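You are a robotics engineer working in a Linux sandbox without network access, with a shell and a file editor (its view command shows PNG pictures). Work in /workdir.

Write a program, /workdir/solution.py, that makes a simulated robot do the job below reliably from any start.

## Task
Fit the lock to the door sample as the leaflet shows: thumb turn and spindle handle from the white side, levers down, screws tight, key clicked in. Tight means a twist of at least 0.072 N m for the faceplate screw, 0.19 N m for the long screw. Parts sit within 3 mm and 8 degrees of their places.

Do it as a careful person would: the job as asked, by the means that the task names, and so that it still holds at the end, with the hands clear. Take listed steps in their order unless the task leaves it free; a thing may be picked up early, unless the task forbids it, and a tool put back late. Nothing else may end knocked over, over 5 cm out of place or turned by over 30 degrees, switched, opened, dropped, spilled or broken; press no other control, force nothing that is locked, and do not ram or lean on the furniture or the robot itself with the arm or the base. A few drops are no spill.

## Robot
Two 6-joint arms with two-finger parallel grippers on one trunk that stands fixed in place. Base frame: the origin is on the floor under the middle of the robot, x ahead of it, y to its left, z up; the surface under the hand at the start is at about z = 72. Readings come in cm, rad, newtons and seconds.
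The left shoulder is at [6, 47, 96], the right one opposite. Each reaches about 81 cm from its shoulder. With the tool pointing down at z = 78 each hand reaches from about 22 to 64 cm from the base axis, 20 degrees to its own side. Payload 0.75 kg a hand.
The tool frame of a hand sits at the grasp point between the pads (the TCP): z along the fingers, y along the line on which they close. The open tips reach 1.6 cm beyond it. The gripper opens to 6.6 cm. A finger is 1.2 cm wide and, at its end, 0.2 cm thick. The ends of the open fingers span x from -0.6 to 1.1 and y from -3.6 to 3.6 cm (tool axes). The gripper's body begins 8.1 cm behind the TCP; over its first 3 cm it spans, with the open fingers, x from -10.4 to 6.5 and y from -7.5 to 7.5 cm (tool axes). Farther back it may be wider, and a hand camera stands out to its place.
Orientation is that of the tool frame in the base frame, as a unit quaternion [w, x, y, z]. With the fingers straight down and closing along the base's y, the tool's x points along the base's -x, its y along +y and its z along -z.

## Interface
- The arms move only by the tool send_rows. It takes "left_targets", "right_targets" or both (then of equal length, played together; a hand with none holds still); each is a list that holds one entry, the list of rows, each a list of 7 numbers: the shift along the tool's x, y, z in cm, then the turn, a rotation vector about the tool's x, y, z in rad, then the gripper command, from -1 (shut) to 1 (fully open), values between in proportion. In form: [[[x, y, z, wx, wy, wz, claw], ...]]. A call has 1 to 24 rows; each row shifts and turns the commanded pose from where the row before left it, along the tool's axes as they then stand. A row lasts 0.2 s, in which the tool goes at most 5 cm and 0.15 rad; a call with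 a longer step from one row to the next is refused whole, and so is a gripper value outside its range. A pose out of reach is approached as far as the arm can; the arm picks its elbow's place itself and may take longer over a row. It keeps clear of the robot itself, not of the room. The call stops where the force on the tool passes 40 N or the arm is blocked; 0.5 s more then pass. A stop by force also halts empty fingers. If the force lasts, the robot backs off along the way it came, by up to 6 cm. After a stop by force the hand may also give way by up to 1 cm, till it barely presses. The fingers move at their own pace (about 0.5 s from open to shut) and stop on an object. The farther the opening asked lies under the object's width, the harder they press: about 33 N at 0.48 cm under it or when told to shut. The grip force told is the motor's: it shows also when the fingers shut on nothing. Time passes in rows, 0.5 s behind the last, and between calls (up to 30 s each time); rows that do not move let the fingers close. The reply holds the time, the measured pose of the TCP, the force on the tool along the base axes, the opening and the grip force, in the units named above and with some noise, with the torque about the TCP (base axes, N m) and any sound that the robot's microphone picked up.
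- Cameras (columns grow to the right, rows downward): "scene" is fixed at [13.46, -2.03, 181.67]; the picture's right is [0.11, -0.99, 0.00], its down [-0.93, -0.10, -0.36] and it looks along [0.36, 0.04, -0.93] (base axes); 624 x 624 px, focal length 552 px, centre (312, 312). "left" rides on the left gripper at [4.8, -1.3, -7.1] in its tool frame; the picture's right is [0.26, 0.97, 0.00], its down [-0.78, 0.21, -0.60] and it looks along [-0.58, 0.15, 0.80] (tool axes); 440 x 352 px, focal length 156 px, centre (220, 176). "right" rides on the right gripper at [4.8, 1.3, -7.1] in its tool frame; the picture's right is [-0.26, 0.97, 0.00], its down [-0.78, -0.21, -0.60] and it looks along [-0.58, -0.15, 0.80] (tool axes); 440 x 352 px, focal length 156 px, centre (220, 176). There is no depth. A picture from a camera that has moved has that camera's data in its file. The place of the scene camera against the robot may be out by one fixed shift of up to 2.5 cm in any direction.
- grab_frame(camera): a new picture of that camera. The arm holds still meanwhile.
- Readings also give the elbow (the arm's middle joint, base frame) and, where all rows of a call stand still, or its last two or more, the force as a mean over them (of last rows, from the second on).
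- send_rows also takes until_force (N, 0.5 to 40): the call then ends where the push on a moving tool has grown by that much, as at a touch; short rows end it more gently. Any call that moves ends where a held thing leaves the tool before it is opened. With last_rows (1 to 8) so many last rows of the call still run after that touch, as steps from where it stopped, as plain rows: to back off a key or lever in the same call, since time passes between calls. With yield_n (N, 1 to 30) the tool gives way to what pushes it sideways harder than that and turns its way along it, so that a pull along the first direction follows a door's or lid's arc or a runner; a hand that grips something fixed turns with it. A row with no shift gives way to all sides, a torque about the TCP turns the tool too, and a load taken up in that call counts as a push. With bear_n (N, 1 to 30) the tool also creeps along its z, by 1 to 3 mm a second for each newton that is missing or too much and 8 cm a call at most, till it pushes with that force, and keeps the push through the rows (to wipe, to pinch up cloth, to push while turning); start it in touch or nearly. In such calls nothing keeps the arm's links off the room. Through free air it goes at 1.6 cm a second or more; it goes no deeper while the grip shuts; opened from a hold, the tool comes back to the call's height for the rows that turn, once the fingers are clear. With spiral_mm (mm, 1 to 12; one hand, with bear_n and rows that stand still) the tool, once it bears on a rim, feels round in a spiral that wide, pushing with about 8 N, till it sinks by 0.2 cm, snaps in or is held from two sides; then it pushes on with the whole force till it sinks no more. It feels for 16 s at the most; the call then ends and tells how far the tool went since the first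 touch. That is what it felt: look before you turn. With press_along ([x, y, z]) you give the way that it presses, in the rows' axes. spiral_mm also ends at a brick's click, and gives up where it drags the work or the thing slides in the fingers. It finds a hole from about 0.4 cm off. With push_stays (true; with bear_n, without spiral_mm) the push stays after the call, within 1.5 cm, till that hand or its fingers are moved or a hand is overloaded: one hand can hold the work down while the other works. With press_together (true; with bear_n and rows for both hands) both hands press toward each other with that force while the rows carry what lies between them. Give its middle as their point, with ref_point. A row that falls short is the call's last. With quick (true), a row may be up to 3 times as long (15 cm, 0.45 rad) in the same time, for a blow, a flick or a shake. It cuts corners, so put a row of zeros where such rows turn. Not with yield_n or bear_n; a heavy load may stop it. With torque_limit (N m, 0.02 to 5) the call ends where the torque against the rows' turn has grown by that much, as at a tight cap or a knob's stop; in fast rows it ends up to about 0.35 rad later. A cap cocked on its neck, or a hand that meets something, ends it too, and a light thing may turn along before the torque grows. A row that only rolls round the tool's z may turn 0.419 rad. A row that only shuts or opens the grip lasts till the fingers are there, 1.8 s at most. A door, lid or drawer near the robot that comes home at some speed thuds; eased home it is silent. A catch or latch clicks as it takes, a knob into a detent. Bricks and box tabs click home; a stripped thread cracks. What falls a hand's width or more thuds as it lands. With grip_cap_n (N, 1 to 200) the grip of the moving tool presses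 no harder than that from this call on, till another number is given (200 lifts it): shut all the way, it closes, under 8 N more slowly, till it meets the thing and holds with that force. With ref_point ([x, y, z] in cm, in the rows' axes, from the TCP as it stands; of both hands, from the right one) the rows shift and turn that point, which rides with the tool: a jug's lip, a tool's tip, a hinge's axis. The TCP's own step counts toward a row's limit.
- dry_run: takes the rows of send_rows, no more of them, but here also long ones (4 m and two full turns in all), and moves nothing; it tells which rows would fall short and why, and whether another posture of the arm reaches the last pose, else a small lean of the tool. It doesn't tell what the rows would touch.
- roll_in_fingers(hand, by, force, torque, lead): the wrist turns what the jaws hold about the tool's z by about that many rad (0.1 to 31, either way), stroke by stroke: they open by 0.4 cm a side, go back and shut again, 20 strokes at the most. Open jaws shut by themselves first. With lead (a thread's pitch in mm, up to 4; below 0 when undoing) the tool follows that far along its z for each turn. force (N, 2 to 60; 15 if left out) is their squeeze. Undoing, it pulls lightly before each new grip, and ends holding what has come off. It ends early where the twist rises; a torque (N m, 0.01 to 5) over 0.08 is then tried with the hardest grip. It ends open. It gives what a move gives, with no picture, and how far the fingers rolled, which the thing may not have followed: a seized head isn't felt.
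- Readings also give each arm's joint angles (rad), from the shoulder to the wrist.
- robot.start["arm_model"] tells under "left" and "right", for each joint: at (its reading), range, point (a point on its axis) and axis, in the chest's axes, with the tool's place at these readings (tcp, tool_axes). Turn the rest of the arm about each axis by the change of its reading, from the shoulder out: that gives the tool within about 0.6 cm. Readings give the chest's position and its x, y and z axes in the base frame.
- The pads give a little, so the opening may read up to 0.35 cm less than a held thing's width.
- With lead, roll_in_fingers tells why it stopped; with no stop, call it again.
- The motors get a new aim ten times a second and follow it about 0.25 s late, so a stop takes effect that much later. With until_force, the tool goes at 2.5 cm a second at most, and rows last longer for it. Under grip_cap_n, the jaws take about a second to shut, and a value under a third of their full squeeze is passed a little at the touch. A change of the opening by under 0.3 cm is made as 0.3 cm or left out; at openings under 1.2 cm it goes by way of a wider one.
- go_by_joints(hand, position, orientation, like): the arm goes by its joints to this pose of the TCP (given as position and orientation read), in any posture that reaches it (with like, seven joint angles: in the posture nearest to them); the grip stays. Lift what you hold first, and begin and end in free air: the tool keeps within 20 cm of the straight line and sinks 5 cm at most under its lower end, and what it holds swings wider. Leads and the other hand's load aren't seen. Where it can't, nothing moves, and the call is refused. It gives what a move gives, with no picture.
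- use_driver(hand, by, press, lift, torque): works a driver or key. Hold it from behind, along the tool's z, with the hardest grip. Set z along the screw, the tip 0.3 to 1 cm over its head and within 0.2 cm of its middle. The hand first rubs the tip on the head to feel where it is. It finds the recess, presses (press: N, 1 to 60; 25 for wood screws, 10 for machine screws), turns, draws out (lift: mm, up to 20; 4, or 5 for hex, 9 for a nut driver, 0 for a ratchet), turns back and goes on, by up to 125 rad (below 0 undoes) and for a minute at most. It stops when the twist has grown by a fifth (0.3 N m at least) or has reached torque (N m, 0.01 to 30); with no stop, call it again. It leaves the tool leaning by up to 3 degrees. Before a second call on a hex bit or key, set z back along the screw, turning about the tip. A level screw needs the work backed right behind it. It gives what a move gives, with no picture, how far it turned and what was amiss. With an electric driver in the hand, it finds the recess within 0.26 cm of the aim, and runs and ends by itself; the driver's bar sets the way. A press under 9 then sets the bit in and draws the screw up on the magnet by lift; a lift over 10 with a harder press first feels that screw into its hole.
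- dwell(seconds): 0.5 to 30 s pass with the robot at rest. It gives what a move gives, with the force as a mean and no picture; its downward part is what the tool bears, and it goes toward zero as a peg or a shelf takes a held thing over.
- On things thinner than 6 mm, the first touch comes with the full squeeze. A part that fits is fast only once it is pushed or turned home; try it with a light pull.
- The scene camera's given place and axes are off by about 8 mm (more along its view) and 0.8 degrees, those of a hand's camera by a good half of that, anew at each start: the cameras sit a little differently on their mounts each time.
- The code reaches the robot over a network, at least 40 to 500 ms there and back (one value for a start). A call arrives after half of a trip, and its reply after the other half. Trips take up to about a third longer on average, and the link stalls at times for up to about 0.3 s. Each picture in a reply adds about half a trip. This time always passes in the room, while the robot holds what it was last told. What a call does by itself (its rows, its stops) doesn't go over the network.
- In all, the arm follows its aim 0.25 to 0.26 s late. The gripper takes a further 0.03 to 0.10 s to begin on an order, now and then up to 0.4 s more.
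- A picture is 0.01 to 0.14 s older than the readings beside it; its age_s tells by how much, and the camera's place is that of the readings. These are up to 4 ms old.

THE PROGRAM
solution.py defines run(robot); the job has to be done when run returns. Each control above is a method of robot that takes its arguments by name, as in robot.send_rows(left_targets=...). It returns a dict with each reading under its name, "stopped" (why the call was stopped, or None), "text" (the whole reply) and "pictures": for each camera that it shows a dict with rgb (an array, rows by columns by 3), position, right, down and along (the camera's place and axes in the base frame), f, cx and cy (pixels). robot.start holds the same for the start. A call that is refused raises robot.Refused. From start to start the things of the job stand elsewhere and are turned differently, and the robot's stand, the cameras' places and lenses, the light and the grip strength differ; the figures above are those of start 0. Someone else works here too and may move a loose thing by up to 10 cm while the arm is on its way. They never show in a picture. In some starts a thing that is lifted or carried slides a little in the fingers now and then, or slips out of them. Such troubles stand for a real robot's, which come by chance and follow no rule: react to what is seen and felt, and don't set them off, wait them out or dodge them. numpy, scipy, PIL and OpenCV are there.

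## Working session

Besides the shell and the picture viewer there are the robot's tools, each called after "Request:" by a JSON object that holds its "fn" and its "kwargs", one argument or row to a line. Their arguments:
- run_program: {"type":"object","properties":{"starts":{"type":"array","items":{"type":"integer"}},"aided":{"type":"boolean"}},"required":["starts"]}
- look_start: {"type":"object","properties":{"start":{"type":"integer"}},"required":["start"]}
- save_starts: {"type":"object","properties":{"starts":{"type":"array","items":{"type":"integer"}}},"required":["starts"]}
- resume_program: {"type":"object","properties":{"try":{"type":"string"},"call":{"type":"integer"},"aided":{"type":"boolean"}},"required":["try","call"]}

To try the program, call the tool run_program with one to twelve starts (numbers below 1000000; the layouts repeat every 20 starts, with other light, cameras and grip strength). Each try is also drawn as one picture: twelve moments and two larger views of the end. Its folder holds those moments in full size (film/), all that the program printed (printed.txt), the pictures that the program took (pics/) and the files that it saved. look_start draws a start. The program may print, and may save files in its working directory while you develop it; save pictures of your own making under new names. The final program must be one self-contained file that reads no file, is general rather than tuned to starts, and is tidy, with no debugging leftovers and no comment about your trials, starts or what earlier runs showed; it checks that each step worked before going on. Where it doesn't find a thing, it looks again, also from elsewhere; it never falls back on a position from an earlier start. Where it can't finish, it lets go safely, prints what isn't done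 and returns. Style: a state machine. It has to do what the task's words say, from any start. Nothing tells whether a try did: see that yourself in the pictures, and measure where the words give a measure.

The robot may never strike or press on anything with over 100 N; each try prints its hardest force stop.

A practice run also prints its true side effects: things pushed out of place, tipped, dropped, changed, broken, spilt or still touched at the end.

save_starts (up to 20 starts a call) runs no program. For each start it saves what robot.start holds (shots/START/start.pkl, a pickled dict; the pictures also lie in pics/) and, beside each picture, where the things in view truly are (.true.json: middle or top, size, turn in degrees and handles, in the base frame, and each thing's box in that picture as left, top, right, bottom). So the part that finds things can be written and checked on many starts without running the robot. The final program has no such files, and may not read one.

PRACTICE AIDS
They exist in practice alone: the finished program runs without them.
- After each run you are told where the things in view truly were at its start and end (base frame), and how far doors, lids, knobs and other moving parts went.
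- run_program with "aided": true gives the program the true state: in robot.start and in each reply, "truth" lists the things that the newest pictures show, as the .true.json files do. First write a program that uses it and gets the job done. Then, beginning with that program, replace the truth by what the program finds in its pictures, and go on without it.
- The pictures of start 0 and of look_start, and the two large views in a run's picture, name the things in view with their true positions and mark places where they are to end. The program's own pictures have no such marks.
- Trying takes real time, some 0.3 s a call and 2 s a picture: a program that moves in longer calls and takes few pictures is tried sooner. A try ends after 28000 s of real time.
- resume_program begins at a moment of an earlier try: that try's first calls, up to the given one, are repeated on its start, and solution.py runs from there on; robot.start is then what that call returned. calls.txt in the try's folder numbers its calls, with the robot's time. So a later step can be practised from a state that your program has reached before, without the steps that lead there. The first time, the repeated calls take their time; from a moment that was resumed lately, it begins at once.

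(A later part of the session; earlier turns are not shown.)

Request:
{"fn": "run_program", "kwargs": {
  "starts": [81,94,96,98]
}}

```text
start 81: the program ran to its end; ended at 1557 s after 750 calls; force stops 0; side effects: none; picture: runs/078_start81/film.png
truly, at the start (base frame, cm): mortise lock middle [51.2, 12.8, 77.5], turned -69.0 degrees; lock cylinder middle [49.5, 31.5, 74.5], turned -153.0 degrees; spindle handle middle [37.1, 30.6, 72.9], turned -2.0 degrees; socket handle middle [35.1, -19.9, 72.9], turned 4.0 degrees; door key middle [50.5, -25.0, 74.4], turned -93.0 degrees; faceplate screw middle [47.1, -31.7, 76.8], turned -81.0 degrees; faceplate screw middle [47.7, -35.7, 76.8], turned -81.0 degrees; long screw middle [48.3, -39.7, 75.4], turned -81.0 degrees; electric cross screwdriver middle [59.7, -37.1, 87.9], turned -76.0 degrees; door sample middle [52.0, -5.0, 81.2], turned -90.0 degrees; lock holder middle [51.2, 12.8, 74.0], turned -69.0 degrees; screw stand middle [47.7, -35.7, 74.2], turned -81.0 degrees; key rest middle [50.5, -25.2, 73.0], turned -93.0 degrees; way bar (green end pushed in: it drives in; red: o middle [59.2, -37.2, 82.8], slid to 0.5 (shut -0.5, open 0.5); tool block middle [59.8, -37.0, 75.5], turned -76.0 degrees; cylinder rest middle [50.0, 30.6, 73.0], turned -86.0 degrees
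truly, at the end (base frame, cm): mortise lock middle [50.6, -5.2, 87.7], turned -88.0 degrees; lock cylinder middle [46.6, -3.7, 85.4], turned -90.0 degrees; spindle handle middle [54.0, -3.2, 80.5], turned 175.0 degrees; socket handle middle [54.2, -10.9, 80.5], turned -179.0 degrees; door key middle [47.2, -8.6, 85.5], turned -167.0 degrees; faceplate screw middle [40.5, -5.6, 89.7], turned -147.0 degrees; faceplate screw middle [60.6, -4.9, 89.7], turned 146.0 degrees; long screw middle [45.4, -5.4, 88.0], turned 179.0 degrees; electric cross screwdriver middle [59.7, -37.1, 87.9], turned -58.0 degrees; way bar (green end pushed in: it drives in; red: o middle [59.4, -37.3, 82.8], slid to 0.5 (shut -0.5, open 0.5); screw stand middle [47.9, -35.7, 74.2], turned -81.0 degrees; cylinder rest middle [50.0, 30.6, 73.0], turned -86.0 degrees; electric cross screwdriver shaft middle [59.9, -37.0, 77.5], turned to -6879.5 degrees (shut 0.0, open 360.0); tool block middle [60.0, -36.9, 75.5], turned -76.0 degrees
truly, parts that move: way bar (green end pushed in: it drives in; red: o slides from -5 (shut) to 5 (open) mm: 5 at the start, 5 to 5 on the way, 5 at the end; electric cross screwdriver shaft turns from 0 (shut) to 360 (open) degrees: -0 at the start, -6879.6 to -0 on the way, -6879.5 at the end
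c199 Could not set the far faceplate screw: the far screw has slipped
c750 The lock is fitted.

start 94: the program ran to its end; ended at 1890 s after 927 calls; force stops 0; side effects: none; picture: runs/078_start94/film.png
truly, at the start (base frame, cm): mortise lock middle [55.6, 22.2, 77.5], turned -115.0 degrees; lock cylinder middle [61.2, 42.2, 74.5], turned -165.0 degrees; spindle handle middle [46.6, 36.2, 72.9], turned 0.0 degrees; socket handle middle [48.8, -11.3, 72.9], turned -32.0 degrees; door key middle [66.3, -13.1, 74.4], turned -54.0 degrees; door sample middle [57.0, 5.0, 81.2], turned -90.0 degrees; electric cross screwdriver middle [57.0, -30.8, 87.9], turned -126.0 degrees; screw stand middle [41.6, -31.6, 74.2], turned -63.0 degrees; way bar (green end pushed in: it drives in; red: o middle [56.6, -30.6, 82.8], slid to 0.5 (shut -0.5, open 0.5); lock holder middle [55.6, 22.2, 74.0], turned -115.0 degrees; tool block middle [57.1, -30.9, 75.5], turned -126.0 degrees; key rest middle [66.4, -13.2, 73.0], turned -54.0 degrees
truly, at the end (base frame, cm): mortise lock middle [55.0, 5.5, 87.7], turned -89.0 degrees; lock cylinder middle [51.0, 7.2, 85.4], turned -91.0 degrees; spindle handle middle [58.4, 7.5, 80.5], turned -91.0 degrees; socket handle middle [58.7, -0.2, 80.5], turned -10.0 degrees; door key middle [51.5, 2.2, 85.5], turned -160.0 degrees; faceplate screw middle [44.8, 5.4, 89.7], turned -119.0 degrees; faceplate screw middle [65.0, 5.6, 89.7], turned -76.0 degrees; long screw middle [49.8, 5.5, 88.0], turned -165.0 degrees; electric cross screwdriver middle [56.9, -30.8, 87.9], turned -126.0 degrees; way bar (green end pushed in: it drives in; red: o middle [56.6, -30.5, 82.8], slid to 0.5 (shut -0.5, open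 0.5); screw stand middle [41.6, -31.6, 74.2], turned -63.0 degrees; tool block middle [57.1, -30.9, 75.5], turned -126.0 degrees; lock holder middle [55.6, 22.2, 74.0], turned -115.0 degrees; cylinder rest middle [61.4, 41.2, 73.0], turned -98.0 degrees
truly, parts that move: way bar (green end pushed in: it drives in; red: o slides from -5 (shut) to 5 (open) mm: 5 at the start, 5 to 5 on the way, 5 at the end; electric cross screwdriver shaft turns from 0 (shut) to 360 (open) degrees: -0 at the start, -11871 to -0 on the way, -11871 at the end
c628 Could not snap the socket handle on: the socket handle is not where it was
c646 Could not snap the socket handle on: the socket handle is not where it was
c751 Could not snap the socket handle on: the socket handle has not stayed home
c927 The lock is fitted.

start 96: the program ran to its end; ended at 1550 s after 613 calls; force stops 0; side effects: wj door is still touched; picture: runs/078_start96/film.png
truly, at the start (base frame, cm): mortise lock middle [53.9, 23.6, 77.5], turned -98.0 degrees; lock cylinder middle [70.4, 36.3, 74.5], turned -141.0 degrees; spindle handle middle [52.6, 41.7, 72.9], turned 29.0 degrees; socket handle middle [50.1, -8.9, 72.9], turned 9.0 degrees; door key middle [60.5, -19.6, 74.4], turned -74.0 degrees; lock holder middle [53.9, 23.6, 74.0], turned -98.0 degrees; door sample middle [62.0, 5.0, 81.2], turned -90.0 degrees; screw stand middle [46.5, -26.3, 74.2], turned -54.0 degrees; electric cross screwdriver middle [61.8, -34.7, 87.9], turned -59.0 degrees; key rest middle [60.6, -19.7, 73.0], turned -74.0 degrees; way bar (green end pushed in: it drives in; red: o middle [61.4, -34.9, 82.8], slid to 0.5 (shut -0.5, open 0.5)
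truly, at the end (base frame, cm): mortise lock middle [51.4, 6.0, 87.7], turned -90.0 degrees; lock cylinder middle [47.4, 7.4, 85.4], turned -92.0 degrees; spindle handle middle [52.6, 41.7, 72.9], turned 29.0 degrees; socket handle middle [50.1, -8.9, 72.9], turned 9.0 degrees; door key middle [60.5, -19.6, 74.4], turned -74.0 degrees; faceplate screw middle [41.2, 6.0, 89.7], turned 147.0 degrees; long screw middle [46.2, 6.0, 88.0], turned -71.0 degrees; door sample middle [51.3, 6.0, 81.2], turned -90.0 degrees; lock holder middle [53.9, 23.6, 74.0], turned -98.0 degrees; electric cross screwdriver middle [61.6, -34.6, 87.9], turned -41.0 degrees; screw stand middle [46.5, -26.3, 74.2], turned -53.0 degrees; key rest middle [60.6, -19.7, 73.0], turned -74.0 degrees; way bar (green end pushed in: it drives in; red: o middle [61.4, -34.9, 82.8], slid to 0.5 (shut -0.5, open 0.5); tool block middle [61.9, -34.6, 75.5], turned -59.0 degrees
truly, parts that move: way bar (green end pushed in: it drives in; red: o slides from -5 (shut) to 5 (open) mm: 5 at the start, 5 to 5 on the way, 5 at the end; electric cross screwdriver shaft turns from 0 (shut) to 360 (open) degrees: -0 at the start, -6927.2 to -0 on the way, -6927.2 at the end
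c353 Could not put the cylinder in from the white side: the cylinder has slipped
c523 Could not slide the door sample to where the levers have room: the hands find no way to shift the door sample
c536 Could not slide the door sample to where the levers have room: the hands find no way to shift the door sample
c546 Could not slide the door sample to where the levers have room: the hands find no way to shift the door sample
c556 Could not slide the door sample to where the levers have room: the hands find no way to shift the door sample
c566 Could not slide the door sample to where the levers have room: the hands find no way to shift the door sample
c576 Could not slide the door sample to where the levers have room: the hands find no way to shift the door sample
c586 Could not slide the door sample to where the levers have room: the hands find no way to shift the door sample
c613 Not done: slide the door sample to where the levers have room; put the spindle handle in from the white side; snap the socket hand

start 98: the program ran to its end; ended at 1659 s after 769 calls; force stops 1, the hardest at 40 N; side effects: none; picture: runs/078_start98/film.png
truly, at the start (base frame, cm): mortise lock middle [53.5, 9.0, 77.5], turned -85.0 degrees; lock cylinder middle [55.5, 34.9, 74.5], turned -165.0 degrees; spindle handle middle [41.2, 26.5, 72.9], turned 11.0 degrees; socket handle middle [44.7, -22.6, 72.9], turned 20.0 degrees; door key middle [58.0, -18.4, 74.4], turned -99.0 degrees; faceplate screw middle [46.1, -31.9, 76.8], turned -103.0 degrees; faceplate screw middle [45.2, -35.8, 76.8], turned -103.0 degrees; long screw middle [44.3, -39.7, 75.4], turned -103.0 degrees; electric cross screwdriver middle [60.6, -37.3, 87.9], turned -97.0 degrees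; screw stand middle [45.2, -35.8, 74.2], turned -103.0 degrees; door sample middle [57.0, -5.0, 81.2], turned -90.0 degrees; way bar (green end pushed in: it drives in; red: o middle [60.2, -37.3, 82.8], slid to 0.5 (shut -0.5, open 0.5); key rest middle [58.0, -18.5, 73.0], turned -99.0 degrees; electric cross screwdriver shaft middle [60.7, -37.3, 77.5], turned to -0.0 degrees (shut 0.0, open 360.0); tool block middle [60.7, -37.3, 75.5], turned -97.0 degrees; lock holder middle [53.5, 9.0, 74.0], turned -85.0 degrees
truly, at the end (base frame, cm): mortise lock middle [55.7, -5.4, 87.7], turned -89.0 degrees; lock cylinder middle [51.7, -3.8, 85.4], turned -91.0 degrees; spindle handle middle [59.1, -3.4, 80.5], turned -89.0 degrees; socket handle middle [59.2, -11.1, 80.5], turned -96.0 degrees; door key middle [52.2, -8.7, 85.5], turned -164.0 degrees; faceplate screw middle [45.7, -5.6, 89.7], turned 131.0 degrees; faceplate screw middle [65.8, -5.1, 89.7], turned 134.0 degrees; long screw middle [50.5, -5.5, 88.0], turned 172.0 degrees; electric cross screwdriver middle [60.5, -37.5, 87.9], turned -116.0 degrees; screw stand middle [45.2, -35.8, 74.2], turned -103.0 degrees; way bar (green end pushed in: it drives in; red: o middle [60.2, -37.2, 82.8], slid to 0.5 (shut -0.5, open 0.5); electric cross screwdriver shaft middle [60.7, -37.4, 77.5], turned to -6898.0 degrees (shut 0.0, open 360.0); tool block middle [60.8, -37.4, 75.5], turned -98.0 degrees; cylinder rest middle [55.8, 33.9, 73.0], turned -98.0 degrees
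truly, parts that move: way bar (green end pushed in: it drives in; red: o slides from -5 (shut) to 5 (open) mm: 5 at the start, 5 to 5 on the way, 5 at the end; electric cross screwdriver shaft turns from 0 (shut) to 360 (open) degrees: -0 at the start, -6898 to -0 on the way, -6898 at the end
c769 The lock is fitted.
```

```bash
cd /workdir && wc -l src/* && cat src/80_steps.py src/90_machine.py
```

```text
   109 src/10_geometry.py
   157 src/20_shape.py
   235 src/30_models.py
   236 src/40_vision.py
    98 src/45_search.py
   136 src/50_scene.py
    82 src/55_kinematics.py
   407 src/58_arm.py
   194 src/60_grasps.py
   210 src/70_bench.py
   169 src/75_hands.py
   145 src/78_fitting.py
   260 src/80_steps.py
    81 src/90_machine.py
  2519 total


# ----------------------------------------------------------------------------
# The steps of the job.
# ----------------------------------------------------------------------------

FREE_REACH, LADEN_REACH, WRIST_REACH = 74.5, 68.0, 58.5     # level distances from a shoulder
DOOR_HOLDS = 6.5                                            # a push that does not slide the door sample


class Job(Inserting):
    def __init__(self, robot):
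        super().__init__(robot)
        self.door_place, self.snapped = None, set()

    # Where the door sample stands

    def site_costs(self, shifts, for_handles):
        """What speaks against each shift of the door sample: the arms' reach, and things that stand
        in the way of its base or of the hanging levers."""
        door, solids = self.door.pose, self.scene.solids([self.door])

        def beyond(arm, point, reach):
            return np.maximum(arm.span(place(door, point) + shifts) - reach, 0)

        base = place(door, lattice((-14.5, -8.5), (14.5, 8.5), 1) + 0.4 * Z)
        rim = np.vstack([base[0], base[-1], base[:, 0], base[:, -1]])
        room = np.array([gaps(rim + share * shifts[:, None], 0, solids) for share in np.linspace(0, 1, 6)])
        levers = place(door, [(SPINDLE_X, y, 3.4) for y in (*np.arange(7.6, 18.7), *np.arange(-12.6, -7))])
        blocked = np.maximum(0.8 - gaps(levers + shifts[:, None], TUBE, solids), 0)
        handles = 5 * blocked + sum(beyond(arm, (SPINDLE_X, -22.6 * arm.sense, 0), WRIST_REACH) for arm in self.scene.arms)
        laden = [beyond(arm, PILOT_X * X, LADEN_REACH) for arm in (self.left, self.right)]
        screws = beyond(self.right, PILOT_X * X, FREE_REACH) + np.min(laden, 0) + beyond(self.left, 0 * X, LADEN_REACH - 2)
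        length = np.linalg.norm(shifts, axis=1)
        return (3 * (length > 0) + 0.3 * length + 0.3 * np.abs(shifts[:, 1])
                + 1000 * (room.min(0) < np.minimum(room[0] - 0.1, 1)) + 2 * np.maximum(2.5 - room[-1], 0)
                + (20 * handles if for_handles else 4 * screws + 2 * (laden[1] > 1.5) + np.minimum(4 * handles, 4)))

    def site_door(self, for_handles):
        """Slides the door sample to where the coming steps have reach and room."""
        if self.door_place is None:
            self.door_place = self.door.pose[:3, 3]
        for _ in range(3):
            shifts = lattice((-16, -8), (16, 8), 1).reshape(-1, 3)
            away = self.door.pose[:3, 3] + shifts - self.door_place
            shifts = shifts[(np.abs(away[:, :2] - (-5.5, 0)) < (10, 8.5)).all(1) | ~shifts.any(1)]
            shift = shifts[self.site_costs(shifts, for_handles).argmin()]
            if not shift.any():
                return
            self.shift_door(shift)

    def return_door(self):
        for _ in range(3):
            away = flat(self.door_place - self.door.pose[:3, 3])
            if np.linalg.norm(away) < 3.8:
                return
            self.shift_door(away - 2 * unit(away))
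        raise Trouble("the door sample is not back in its place")

    def shift_door(self, shift):
        door = self.door
        for arm in sorted(self.scene.arms, key=lambda arm: arm.span(door.pose[:3, 3])):
            merits, joints = rate(arm, door, door.grasps, [shifted(door.pose, shift + 6 * unit(shift)), door.pose])
            for choice in best_of(merits - np.abs(door.grasps["pose"][:, 0, 3] * unit(shift)[1]), 1):
                self.park(arm.other)
                self.take(arm, door, door.grasps[choice], joints[choice, -1])
                arm.haul(shifted(arm.tool.pose, shift), 25, force=4)
                arm.rest()
                self.release_door(arm)
                self.find_door()
                return
        raise Trouble("the hands find no way to shift the door sample")

    def release_door(self, arm):
        self.let_go(arm)
        self.note(self.door, upright(self.door.pose), 0.4, 3)
        self.park(arm)

    # The lock and its screws

    def fit_lock(self):
        arm, lock = self.left, self.lock
        course = Course(lock, self.door, [pose(DOOR_TOP * Z)], -Z, (0, 0, -7.4), 7.1, hover=3.5)
        self.door.shape = door_shape(lock_in=course.engaged)
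        self.fetch(arm, course, lift=6, tilt=20)
        eyes = self.oversee(course, 17)
        self.enter(course, eyes, 0.6)
        if not self.slide(course, 0.6, longest=1.2):
            raise Trouble("the lock sticks in its mortise")
        self.door.shape = door_shape(lock_in=True)
        for radius in (0.15, 0.2, 0.25, 0.3, 0.3):
            self.bear(course, 0.3, 2)
            self.stir(course, radius, 3)
            self.let_go(arm, self.door)
            self.door.loosen(lying(self.door.pose, 0.1, 0.4))
            lock.reset(self.door, pose((DOOR_TOP + 0.15) * Z), doubt([0.1, 0.1, 0.15], [1, 0.6, 0.5]))
            if lock in self.see([arm, *eyes], self.door, lock) and course.short + 11 * abs(lock.local[2, 0]) < 0.19:
                self.scene.tie(lock, self.door, course.place(0), doubt([0.1, 0.08, 0.02], [0.5, 0.1, 0.3]))
                return
            self.take(arm, lock, lock.taken, arm.joints)
        raise Trouble("the faceplate does not lie flush")

    def set_screw(self, screw, x):
        arm, length = self.right, screw.shape.length
        seats = spun(pose((x, 0, DOOR_TOP + PROUD + 0.2)))
        course = Course(screw, self.door, seats, -Z, -length * Z, length - PROUD - 0.2, hover=2)
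        self.fetch(arm, course, lift=length - 0.5, tilt=60)
        eyes = self.oversee(course, 11)
        for _ in range(6):
            self.enter(course, eyes, 0.4)
            if arm.haul(course.tool(0), 1.5, stride=0.6) < 0.5:
                break
            self.draw_out(course)
        else:
            raise Trouble(f"the {screw.name} does not go in")
        self.let_go(arm, self.door)
        screw.reset(self.door, pose((x, 0, DOOR_TOP + PROUD)), doubt(0.03, [1, 1, 0]))
        if screw not in self.see([arm, *eyes], self.door, screw):
            self.examine(screw, [arm])

    def drive(self, screw):
        """Sets the bit on a screw and bears on it, which starts the motor, until the clutch clicks.
        The screw is tight if it has sunk by then, or if the clutch clicks again on a second go."""
        arm, clicks = self.driver.bearer or self.right, 0
        if arm.span(screw.pose[:3, 3]) > max(LADEN_REACH, arm.other.span(screw.pose[:3, 3])) + 1.5:
            arm = arm.other
        course = Course(self.driver, screw, spun(np.eye(4)), -Z, (0, 0, 0), 0, hover=3)
        self.fetch(arm, course, lift=8, tilt=25)
        eyes = self.oversee(course, 12)
        self.glance(course, eyes)
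        for _ in range(10):
            self.creep(course, eyes, 0.25)
            for depth in (0.5, 0.75, 1.0, 1.25):
                if course.short < 0.4 - depth:
                    arm.follow(arm.track([course.tool(-depth)]), pace=0.06, free=False)
            if np.linalg.norm(course.miss()[:2]) < 0.13:
                if self.press(course, (2, 4, 7, 10, 13) + (16,) * 8) and not self.press(course, (16, 16)):
                    clicks += 1
                    if screw.local[2, 3] + course.short < DOOR_TOP + PROUD - 0.3 or clicks > 1:
                        break
                screw.loosen(doubt([0, 0, 0.25], 0))
                self.driver.loosen(0.2 * self.driver.play)
        else:
            raise Trouble(f"the {screw.name} is not tight")
        self.draw_bit(course)
        screw.reset(self.door, pose((*screw.local[:2, 3], DOOR_TOP + 0.4)), doubt(0.03, [1, 1, 0]))

    def stow_driver(self):
        arm = self.right
        seats = [pose(0.6 * Z, turn(Z * angle * DEG)) for angle in (0, -9, 9, -18, 18)]
        course = Course(self.driver, self.block, seats, -Z, (0, 0, 0), 6.4)
        self.fetch(arm, course, lift=8, tilt=25)
        self.enter(course, [], 0.6)
        self.slide(course, 0.2, longest=1.2)
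        if course.short > 1.5:
            raise Trouble("the driver sticks in its block")
        self.let_go(arm)
        self.driver.loosen(doubt(0.15, 1.5))
        if not self.see([arm], self.driver):
            self.examine(self.driver, [arm])

    # The parts that go in from the sides

    def fit_level(self, arm, course, lift, distance, back, snaps=False):
        """Puts a part in along a level way and presses it home, if need be while the other hand holds `back`."""
        part = course.part
        self.fetch(arm, course, lift)
        if not course.engaged:
            self.snapped.discard(part)
        eyes = self.oversee(course, distance)
        self.enter(course, eyes, 0.55)
        clicks = self.scene.clicks - (not snaps or part in self.snapped)
        if back is self.spindle or not self.send_home(course, eyes, DOOR_HOLDS) or self.scene.clicks == clicks:
            self.brace(arm.other, back, part.pose[:3, 3])
            self.send_home(course, [], 11 if back is self.door else 6)
            if self.scene.clicks == clicks and course.short < 0.8:
                self.squeeze(course)
            self.withdraw(arm.other)
        if self.scene.clicks > clicks:
            self.snapped.add(part)
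        if part not in self.snapped or not snaps and course.short > 0.25:
            raise Trouble(f"the {part.name} does not go home")
        self.let_go(arm, self.door)
        self.door.loosen(lying(self.door.pose, 0.2, 0.7))
        part.reset(self.door, inverse(self.door.pose) @ course.place(0.05), doubt([0.04, 0.2, 0.04], 1.5))
        if part in self.see([arm, *eyes], self.door, part) and course.short > 0.3:
            raise Trouble(f"the {part.name} has not stayed home")

    def fit_cylinder(self):
        course = Course(self.cylinder, self.door, [pose((CYLINDER_X, -0.1, HOLE_HEIGHT))], -Y, (-0.8, -3, 0), 6.02)
        self.fit_level(self.left, course, 3, 14, self.door)

    def fit_spindle(self):
        course = Course(self.spindle, self.door, [pose((SPINDLE_X, PLATE_FACE, HOLE_HEIGHT))], -Y, -SPINDLE * Y, SPINDLE)
        self.fit_level(self.left, course, 6, 14, self.door)
        self.spindle.play = doubt([0.03, 0.5, 0.03], 2)

    def fit_socket(self):
        course = Course(self.socket, self.spindle, [pose(-2 * PLATE_FACE * Y, turn(np.pi * Z))], Y, (0, 0, 0), 1.76)
        self.fit_level(self.right, course, 6, 12, self.spindle, snaps=True)

    def fit_key(self):
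        course = Course(self.key, self.cylinder, [pose(-3 * Y)], Y, 2.6 * Y, 2.6)
        self.fit_level(self.right, course, 3, 10, self.cylinder, snaps=True)

    # After trouble

    def recover(self):
        """Brings both arms to rest and clear of things, and finds out anew what they hold."""
        for arm in self.scene.arms:
            arm.rest()
            arm.links.loosen(np.eye(6) * (0.3 * DEG) ** 2)
        for arm in self.scene.arms:
            if arm.load is self.door:
                self.release_door(arm)
            elif arm.load is not None and arm.opening < 0.08:
                self.lose(arm)
        for arm in self.free_arms:
            with suppress(Trouble):
                if arm.claw == -1 or arm.clearance(arm.joints) < 1.5:
                    self.withdraw(arm)
            self.park(arm)
        for arm in self.scene.arms:
            if arm.load is not None:
                self.draw_out(self.course)
                if not any(self.regain(arm) for _ in range(2)) and not self.course.engaged:
                    self.park(arm.other)
                    self.lay_down(arm)
        if self.scene.floor == BENCH:
            self.find_door()

    def lose(self, arm):
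        """The load has left the fingers: it has either sunk into its hole or fallen somewhere."""
        part, course = arm.load, self.course
        part.known, arm.load = course.engaged, None
        part.hand_to(self.door if course.engaged and part is not self.driver else None)
        if course.engaged and course.way[2] < -0.5:
            part.local = shifted(part.local, -course.short * Z)

    def give_up(self):
        """Leaves nothing in the hands, and the tool and the door sample in their places if it can."""
        troubles = Trouble, self.robot.Refused
        with suppress(*troubles):
            self.recover()
            if self.driver.bearer is not None:
                self.stow_driver()
        for arm in self.scene.arms:
            with suppress(*troubles):
                if arm.load is not None and (arm.load is self.door or self.course.engaged):
                    self.let_go(arm)
                elif arm.load is not None:
                    self.lay_down(arm)
                self.park(arm)
        with suppress(*troubles):
            if self.door_place is not None and len(self.free_arms) == 2:
                self.return_door()

    def clear_hands(self):
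        for arm in self.scene.arms:
            self.park(arm)


# ----------------------------------------------------------------------------
# The state machine.
# ----------------------------------------------------------------------------

class State(Enum):
    FIND_DOOR = "find the door sample"
    FIND_THINGS = "find the parts and the driver"
    DOOR_IN_REACH = "slide the door sample within reach"
    LOCK = "put the lock into its mortise"
    SET_NEAR = "set the near faceplate screw"
    SET_FAR = "set the far faceplate screw"
    DRIVE_FAR = "tighten the far faceplate screw"
    DRIVE_NEAR = "tighten the near faceplate screw"
    STOW = "put the driver back"
    CYLINDER = "put the cylinder in from the white side"
    SET_LONG = "set the long screw"
    DRIVE_LONG = "tighten the long screw"
    STOW_AGAIN = "put the driver back for good"
    ROOM_FOR_LEVERS = "slide the door sample to where the levers have room"
    SPINDLE = "put the spindle handle in from the white side"
    SOCKET = "snap the socket handle on"
    KEY = "click the key in"
    DOOR_BACK = "slide the door sample back"
    CLEAR = "take the hands clear"
    RECOVER = "recover from trouble"
    GIVE_UP = "let go safely"
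    END = "end"


ATTEMPTS = 7


def steps(job):
    """The working states in their order, each with its action. An action raises Trouble unless it has worked."""
    near, far, long = job.screws
    return {
        State.FIND_DOOR: job.find_door,
        State.FIND_THINGS: job.find_things,
        State.DOOR_IN_REACH: lambda: job.site_door(for_handles=False),
        State.LOCK: job.fit_lock,
        State.SET_NEAR: lambda: job.set_screw(near, -PILOT_X),
        State.SET_FAR: lambda: job.set_screw(far, PILOT_X),
        State.DRIVE_FAR: lambda: job.drive(far),
        State.DRIVE_NEAR: lambda: job.drive(near),
        State.STOW: job.stow_driver,
        State.CYLINDER: job.fit_cylinder,
        State.SET_LONG: lambda: job.set_screw(long, LONG_SCREW_X),
        State.DRIVE_LONG: lambda: job.drive(long),
        State.STOW_AGAIN: job.stow_driver,
        State.ROOM_FOR_LEVERS: lambda: job.site_door(for_handles=True),
        State.SPINDLE: job.fit_spindle,
        State.SOCKET: job.fit_socket,
        State.KEY: job.fit_key,
        State.DOOR_BACK: job.return_door,
        State.CLEAR: job.clear_hands,
    }


def run(robot):
    job = Job(robot)
    actions = {**steps(job), State.RECOVER: job.recover}
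    pending, failures = list(steps(job)), 0
    state = pending[0]
    while state is not State.END:
        if state is State.GIVE_UP:
            job.give_up()
            print("Not done:", "; ".join(step.value for step in pending))
            return
        try:
            actions[state]()
        except (Trouble, robot.Refused, np.linalg.LinAlgError) as trouble:
            print(f"Could not {state.value}: {trouble}")
            failures += 1
            state = State.RECOVER if failures < ATTEMPTS else State.GIVE_UP
        else:
            if state is not State.RECOVER:
                pending, failures = pending[1:], 0
            state = pending[0] if pending else State.END
    print("The lock is fitted.")
```

```bash
cd /workdir && cat mk.py hooks.py e0.py e1.py lg.sh ed.py ld.py
```

```text
import sys,glob,base64,pickle,re
# mk.py [exp.py] [runs/NNN/ck_name.pkl]  -> solution.py ; no args -> final build
src=''.join(open(f).read() for f in sorted(glob.glob('/workdir/src/*.py')))
if len(sys.argv)>1:
    res='None'
    if len(sys.argv)>2:
        d=open(sys.argv[2],'rb').read(); res=repr(base64.b64encode(d).decode())
        run,name=re.match(r'(.*)/ck_(.*)\.pkl',sys.argv[2]).groups()
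        print([l for l in open(run+'/full.txt') if l.startswith('== '+name+' ')])
    src+=open('/workdir/hooks.py').read()+'\n\n'+open('/workdir/e0.py').read()+open(sys.argv[1]).read()+'\nRESUME='+res+'\n'
compile(src,'solution.py','exec'); open('/workdir/solution.py','w').write(src)


# ---------------- development hooks ----------------
import pickle, io, os, time, traceback, base64
np.set_printoptions(precision=2, suppress=True, linewidth=170)
DEV = dict(fits=[], calls=0, clock=0, truth={}, shots=[], log=[], pics=[], verbose=False)


_print = print
def print(*a):
    with open('full.txt', 'a') as f: _print(*a, file=f)
    if str(a[0]).startswith(('Could not', 'Not done', 'The lock is')): _print('c%d' % DEV['calls'], ' '.join(map(str, a))[:130])
def brief(*a): print(*a); _print(*a)


class Counted:
    def __init__(s, robot): s._r = robot; s.start = robot.start; s.Refused = robot.Refused
    def __getattr__(s, n):
        f = getattr(s._r, n)
        def g(**k):
            r = f(**k); DEV['calls'] += 1; DEV['clock'] = r.get('clock', DEV.get('clock'))
            for t in r.get('truth') or []: DEV['truth'][t['name']] = t
            if r.get('truth'): DEV['last'] = r['truth']
            if n != 'grab_frame':
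                extra = [l for l in r['text'].split('\n') if not l.startswith(('left_', 'right_', 'clock', 'chest', 'truth', 'stops so far', 'left joints allow', 'right joints allow'))]
                if extra: print('  [%d] %s' % (DEV['calls'], ' | '.join(extra)[:400]))
            return r
        return g


class Pk(pickle.Pickler):
    def persistent_id(s, o):
        if isinstance(o, Counted): return 'robot'
        if isinstance(o, type) and globals().get(o.__name__) is o and o.__module__ == __name__: return o.__name__
    def reducer_override(s, o):
        if type(o).__module__ == __name__ and not isinstance(o, type) and hasattr(o, '__dict__') and not callable(o):
            return object.__new__, (type(o),), o.__dict__
        return NotImplemented


def unpickle(data, robot=None):
    u = pickle.Unpickler(io.BytesIO(data)); u.persistent_load = lambda n: robot if n == 'robot' else globals()[n]
    return u.load()


def checkpoint(job, name):
    keep, job.pictures = job.pictures, []
    with open('ck_%s.pkl' % name, 'wb') as f: Pk(f).dump(dict(job=job, calls=DEV['calls'], truth=DEV['truth'], random=RANDOM.bit_generator.state))
    job.pictures = keep
    print('== %s  call %d  t=%s  cpu %.0f' % (name, DEV['calls'], DEV.get('clock'), time.process_time()))


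def fmt(step): return '[%s | %s]' % (' '.join('%.2f' % v for v in step[:3]), ' '.join('%.1f' % v for v in np.degrees(step[3:])))


def draw(picture, shape, where, solids, label):
    S = Sighting(picture, shape, where, solids); H, W = picture.free.shape; px = S.pixels
    box = (0, 0, W, H) if len(px) < 3 else (max(0, int(px[:, 0].min()) - 20), max(0, int(px[:, 1].min()) - 20), min(W, int(px[:, 0].max()) + 20), min(H, int(px[:, 1].max()) + 20))
    s = min(440 / (box[2] - box[0]), 330 / (box[3] - box[1]))
    im = cv2.resize(picture.rgb.astype(np.uint8)[box[1]:box[3], box[0]:box[2]], None, fx=s, fy=s, interpolation=cv2.INTER_CUBIC)
    if len(px) >= 3:
        o, c = S.measure(2)
        for (u, v), oo, cc in zip(px, o, c):
            cv2.circle(im, (int(((u - box[0] + .5) * s - .5) * 8), int(((v - box[1] + .5) * s - .5) * 8)), 6, (0, 255, 0) if abs(oo) < .8 and cc > .4 else (255, 0, 255), -1, cv2.LINE_AA, 3)
    cv2.putText(im, label, (3, 14), 0, .45, (0, 0, 0), 3); cv2.putText(im, label, (3, 14), 0, .45, (255, 255, 0), 1)
    return im


_fit, _sight = Scene.fit, Scene.sight
def _kept_fit(self, views, thing, *a):
    r = _fit(self, views, thing, *a); DEV['fits'].append(r); return r
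def _logged_sight(self, views, thing):
    DEV['fits'] = []; guess = thing.pose; solids = [self.solids(without=[thing]) + arm.other.solids() for arm in views]; tools = [arm.tool.pose for arm in views]
    seen = _sight(self, views, thing); F = DEV['fits']
    wide = len(F) > 1 and F[1][0].support > F[0][0].support + .07; fit, _, spread = F[int(wide)]
    step = fit.steps(guess); n = len(DEV['shots']); chi = np.sqrt(step @ np.linalg.solve(spread, step))
    if DEV.get('fitlog', False) or wide or not seen or chi > 5:
        print('  fit%d c%d %s %s %.2f/%.0f %s chi %.1f%s%s' % (n, DEV['calls'], ''.join(arm.name[0] for arm in views), thing.name, fit.support, fit.extent, fmt(step[:6]), chi, ' SHIFT(%.2f)' % F[0][0].support if wide else '', '' if seen else ' UNSEEN'))
    os.makedirs('fits', exist_ok=True)
    for i, (arm, picture) in enumerate(views.items()):
        cv2.imwrite('fits/%03d.jpg' % (n + i), draw(picture, thing.shape, fit.poses[i], solids[i], '%d %s %s %.2f' % (n + i, arm.name[0], thing.name, fit.support))[:, :, ::-1], [1, 90]); DEV['shots'].append(n + i)
        DEV['pics'].append(dict(n=n + i, group=n, f=picture.f, rgb=cv2.imencode('.png', picture.rgb.astype(np.uint8))[1] if DEV.get('keep', True) else None, free=np.packbits(picture.free), camera=picture.camera.copy(), name=thing.name, guess=guess, spread=spread, pose=fit.poses[i], support=fit.support, solids=solids[i], arm=arm.name, tool=tools[i]))
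    return seen
Scene.fit, Scene.sight = _kept_fit, _logged_sight


def snap(arm, name):
    cv2.imwrite('%s.png' % name, arm.look().rgb.astype(np.uint8)[:, :, ::-1])


def true_pose(name):
    T = DEV['truth']; t = T[name]; c = np.array(t['centre'], float); R = turn(Z * (t['yaw'] + 90) * DEG)
    if name == 'lock cylinder':
        R = turn(Z * (T['cylinder rest']['yaw'] + 90) * DEG); return pose(c + R @ [.5, -1.45, 0], R)
    if name == 'door key': return pose(c + R @ [0, .15, 0], R)
    if name == 'spindle handle': return pose(c, turn(Z * t['yaw'] * DEG) @ turn(-Y * np.pi / 2)) @ pose((0, 1, 4.95))
    if name == 'socket handle': return pose(c, turn(Z * (t['yaw'] + 180) * DEG) @ turn(Y * np.pi / 2)) @ pose((0, -2.8, 4.95))
    c[2] = {'mortise lock': 80.3, 'electric cross screwdriver': 72.6, 'screw stand': 76.5}.get(name, 72)
    return pose(c, R)


_run, _steps, _Job = run, steps, Job
def steps(job):
    def wrap(state, f):
        def g():
            if state.name == DEV.get('stop'): raise SystemExit
            if getattr(job, 'at', None) != state.name: job.at = state.name; checkpoint(job, state.name)
            f()
        return g
    S = list(_steps(job).items()); first = [s.name for s, _ in S].index(DEV.get('first', 'FIND_DOOR'))
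    return {s: wrap(s, f) for s, f in S[first:]}


def run(robot):
    global Job
    robot = Counted(robot)
    for t in robot.start.get('truth') or []: DEV['truth'][t['name']] = t
    try:
        if RESUME:
            saved = unpickle(base64.b64decode(RESUME), robot); job = saved['job']; DEV['calls'] = saved['calls']; DEV['truth'] = saved['truth']; reshape(job); DEV['first'] = job.at
            RANDOM.bit_generator.state = saved['random']
        else:
            job = Job(robot)
        def once(robot):
            global Job
            Job = _Job; return job
        DEV['job'] = job; develop(job); Job = once; _run(robot); checkpoint(job, 'END')
    except SystemExit: pass
    except Exception:
        Job = _Job
        if 'job' in locals(): checkpoint(job, 'fail')
        print(traceback.format_exc()); brief('CRASH', ' > '.join(f.name for f in traceback.extract_tb(__import__('sys').exc_info()[2]) if len(f.name) > 3)[-200:], traceback.format_exc().split('\n')[-2])
    finally:
        pickle.dump(DEV['pics'], open('fits.pkl', 'wb')); pickle.dump(DEV['log'], open('log.pkl', 'wb'))
        print('cpu %.0f' % time.process_time())


_follow = Arm.follow
def _logged_follow(self, targets, *a, **k):
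    before = self.joints; r = _follow(self, targets, *a, **k)
    if DEV['verbose']:
        f = lambda v: ' '.join('%5.1f' % x for x in v * 1e3)
        print('   c%d want %s | got %s | lag %s' % (DEV['calls'], f(self.target - before), f(self.joints - before), f(self.aim - self.joints)))
    return r
Arm.follow = _logged_follow
DEV['last'] = []
def T(*words):
    return [(t['centre'], t.get('yaw'), t.get('tilt')) for t in DEV['last'] if any(w in t['name'] for w in words)]

def zoom(arm, point, name, r=40):
    p = arm.look(); u, v = p.project(np.asarray(point))[0].astype(int); u, v = np.clip(u, r, 440 - r), np.clip(v, r, 352 - r)
    im = cv2.resize(p.rgb[v - r:v + r, u - r:u + r].astype(np.uint8), (400, 400), interpolation=cv2.INTER_CUBIC)
    cv2.imwrite('%s.png' % name, im[:, :, ::-1])

def reshape(job):
    class R: start = {**job.robot.start, 'pictures': {a.name: a.lens for a in job.scene.arms}}
    keep = dict(DEV); sight, Scene.sight = Scene.sight, lambda *a: None; new = Job(R); Scene.sight = sight
    for a, b in zip(job.scene.frames, new.scene.frames):
        if isinstance(a, Thing):
            for k in ('shape', 'grasps', 'weight', 'centre', 'stances'):
                if hasattr(b, k): setattr(a, k, getattr(b, k))
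    for k, v in new.__dict__.items(): job.__dict__.setdefault(k, v)
    job.door.shape = door_shape(job.lock.parent is job.door)

def logged(cls, name, after):
    f = getattr(cls, name)
    def g(self, *a, **k):
        r = f(self, *a, **k); t = after(self, r, *a, **k)
        if t: print(t)
        return r
    setattr(cls, name, g)

def desc(tool):
    a = tool[:3, 2]; return '%.0f/%.0f%s' % (np.degrees(np.arctan2(a[1], a[0])), np.degrees(np.arcsin(-a[2])), 'u' if tool[2, 0] > 0 else 'd')

logged(Arm, 'haul', lambda s, r, *a, **k: ' haul left %.2f' % r)
logged(Handling, 'take', lambda s, r, arm, part, grasp, q: ' took %s %s w%.2f %s q%s' % (arm.name[0], part.name, arm.opening, desc(arm.tool.pose), arm.joints.round(1)))
_follow2 = Arm.follow
def _f2(self, targets, pace=4.0, **k):
    before = DEV['course'].miss() if pace < .1 else None; r = _follow2(self, targets, pace, **k)
    if pace < .1: c = DEV['course']; print(' enter', before + [0, 0, c.entry], c.miss() + [0, 0, c.entry], desc(self.tool.pose))
    return r
Arm.follow = _f2
logged(Course, '__init__', lambda s, r, *a, **k: DEV.update(course=s))
logged(Job, 'stir', lambda s, r, c, *a: ' stirred %s -> %s' % (a[0], c.miss()))
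logged(Bench, 'see', lambda s, r, arms, *t: t[-1] is s.lock and s.lock.parent is s.door and len(t) == 2 and ' lock at %s' % fmt(difference(s.lock.local, pose(DOOR_TOP * Z))))
def quiet(arm, *words):
    arm.look(); return T(*words)
_lean2 = Arm.lean
def _l2(self, goal, way, force=np.zeros(3)):
    r = _lean2(self, goal, way, force)
    if DEV.get('each'): DEV['each'](self)
    if DEV.get('course') and self.load is DEV['course'].part:
        m = DEV['course'].miss(); DEV.setdefault('trail', []).append('%.2f@%.0f(%.0f,%.0f)' % (-m[2], np.linalg.norm(force), 10 * m[0], 10 * m[1]))
    return r
Arm.lean = _l2
def trailed(name):
    f = getattr(Job, name)
    def g(self, course, *a, **k):
        DEV['trail'] = []
        try: return f(self, course, *a, **k)
        finally: print(' ' + name, ' '.join(DEV['trail']))
    setattr(Job, name, g)
trailed('slide'); trailed('press'); trailed('draw_bit')
def _tr(self, *a):
    Exception.__init__(self, *a); print(' TROUBLE c%d' % DEV['calls'], *a, '<', ' '.join(f.name for f in traceback.extract_stack()[-2::-1] if len(f.name) > 3 and f.name[0] not in '_<')[:70])
Trouble.__init__ = _tr
logged(Job, 'oversee', lambda s, r, *a: not r and ' BLIND')
logged(Job, 'note', lambda s, r, t, w, *a: ' noted %s %s %.0f' % (t.name, w[:3, 3].round(1), np.degrees(heading(w))))
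logged(Job, 'shift_door', lambda s, r, v: ' shifted %s -> %s' % (v[:2], s.door.pose[:2, 3]))
logged(Job, 'squeeze', lambda s, r, c: ' squeezed %s' % c.miss())
logged(Job, 'regain', lambda s, r, a: ' regain %s' % r)
logged(Job, 'fit_level', lambda s, r, a, c, *x, **k: ' final %s' % c.miss())
logged(Job, 'send_home', lambda s, r, c, *a: ' seat %s %s' % (c.miss(), [t[0] for t in T(c.part.name.split()[0], 'door s')]))
def develop(job): pass
# lg.sh RUN [starts...] : condensed logs
r=$1; shift
for s in "$@"; do echo "--- $s"; grep -v '^  File\|^    \|^Traceback\|^\[\|^<run_path\|^$\|^cpu\|^== fail\|^== drawn\|^== surveyed\|^FAIL' runs/${r}_start$s/full.txt | cut -c1-${W:-230} | grep -v "${X:-zzz}"; done
def sub(f,a,b,n=1):
    f=f if '.' in f else __import__('glob').glob('/workdir/src/%s*'%f)[0]
    s=open(f).read(); assert s.count(a)>=1,(f,a); open(f,'w').write(s.replace(a,b) if n==0 else s.replace(a,b,n))
def cut(f,a,b,new):
    f=f if '.' in f else __import__('glob').glob('/workdir/src/%s*'%f)[0]
    s=open(f).read(); i=s.index(a); j=len(s) if b is None else s.index(b,i+1); open(f,'w').write(s[:i]+new+s[j:])
import glob,sys
exec(''.join(open(f).read() for f in sorted(glob.glob('/workdir/src/*.py')))+open('/workdir/hooks.py').read(),globals())
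print=_print
def load_ck(p): return unpickle(open(p,'rb').read())['job']
```

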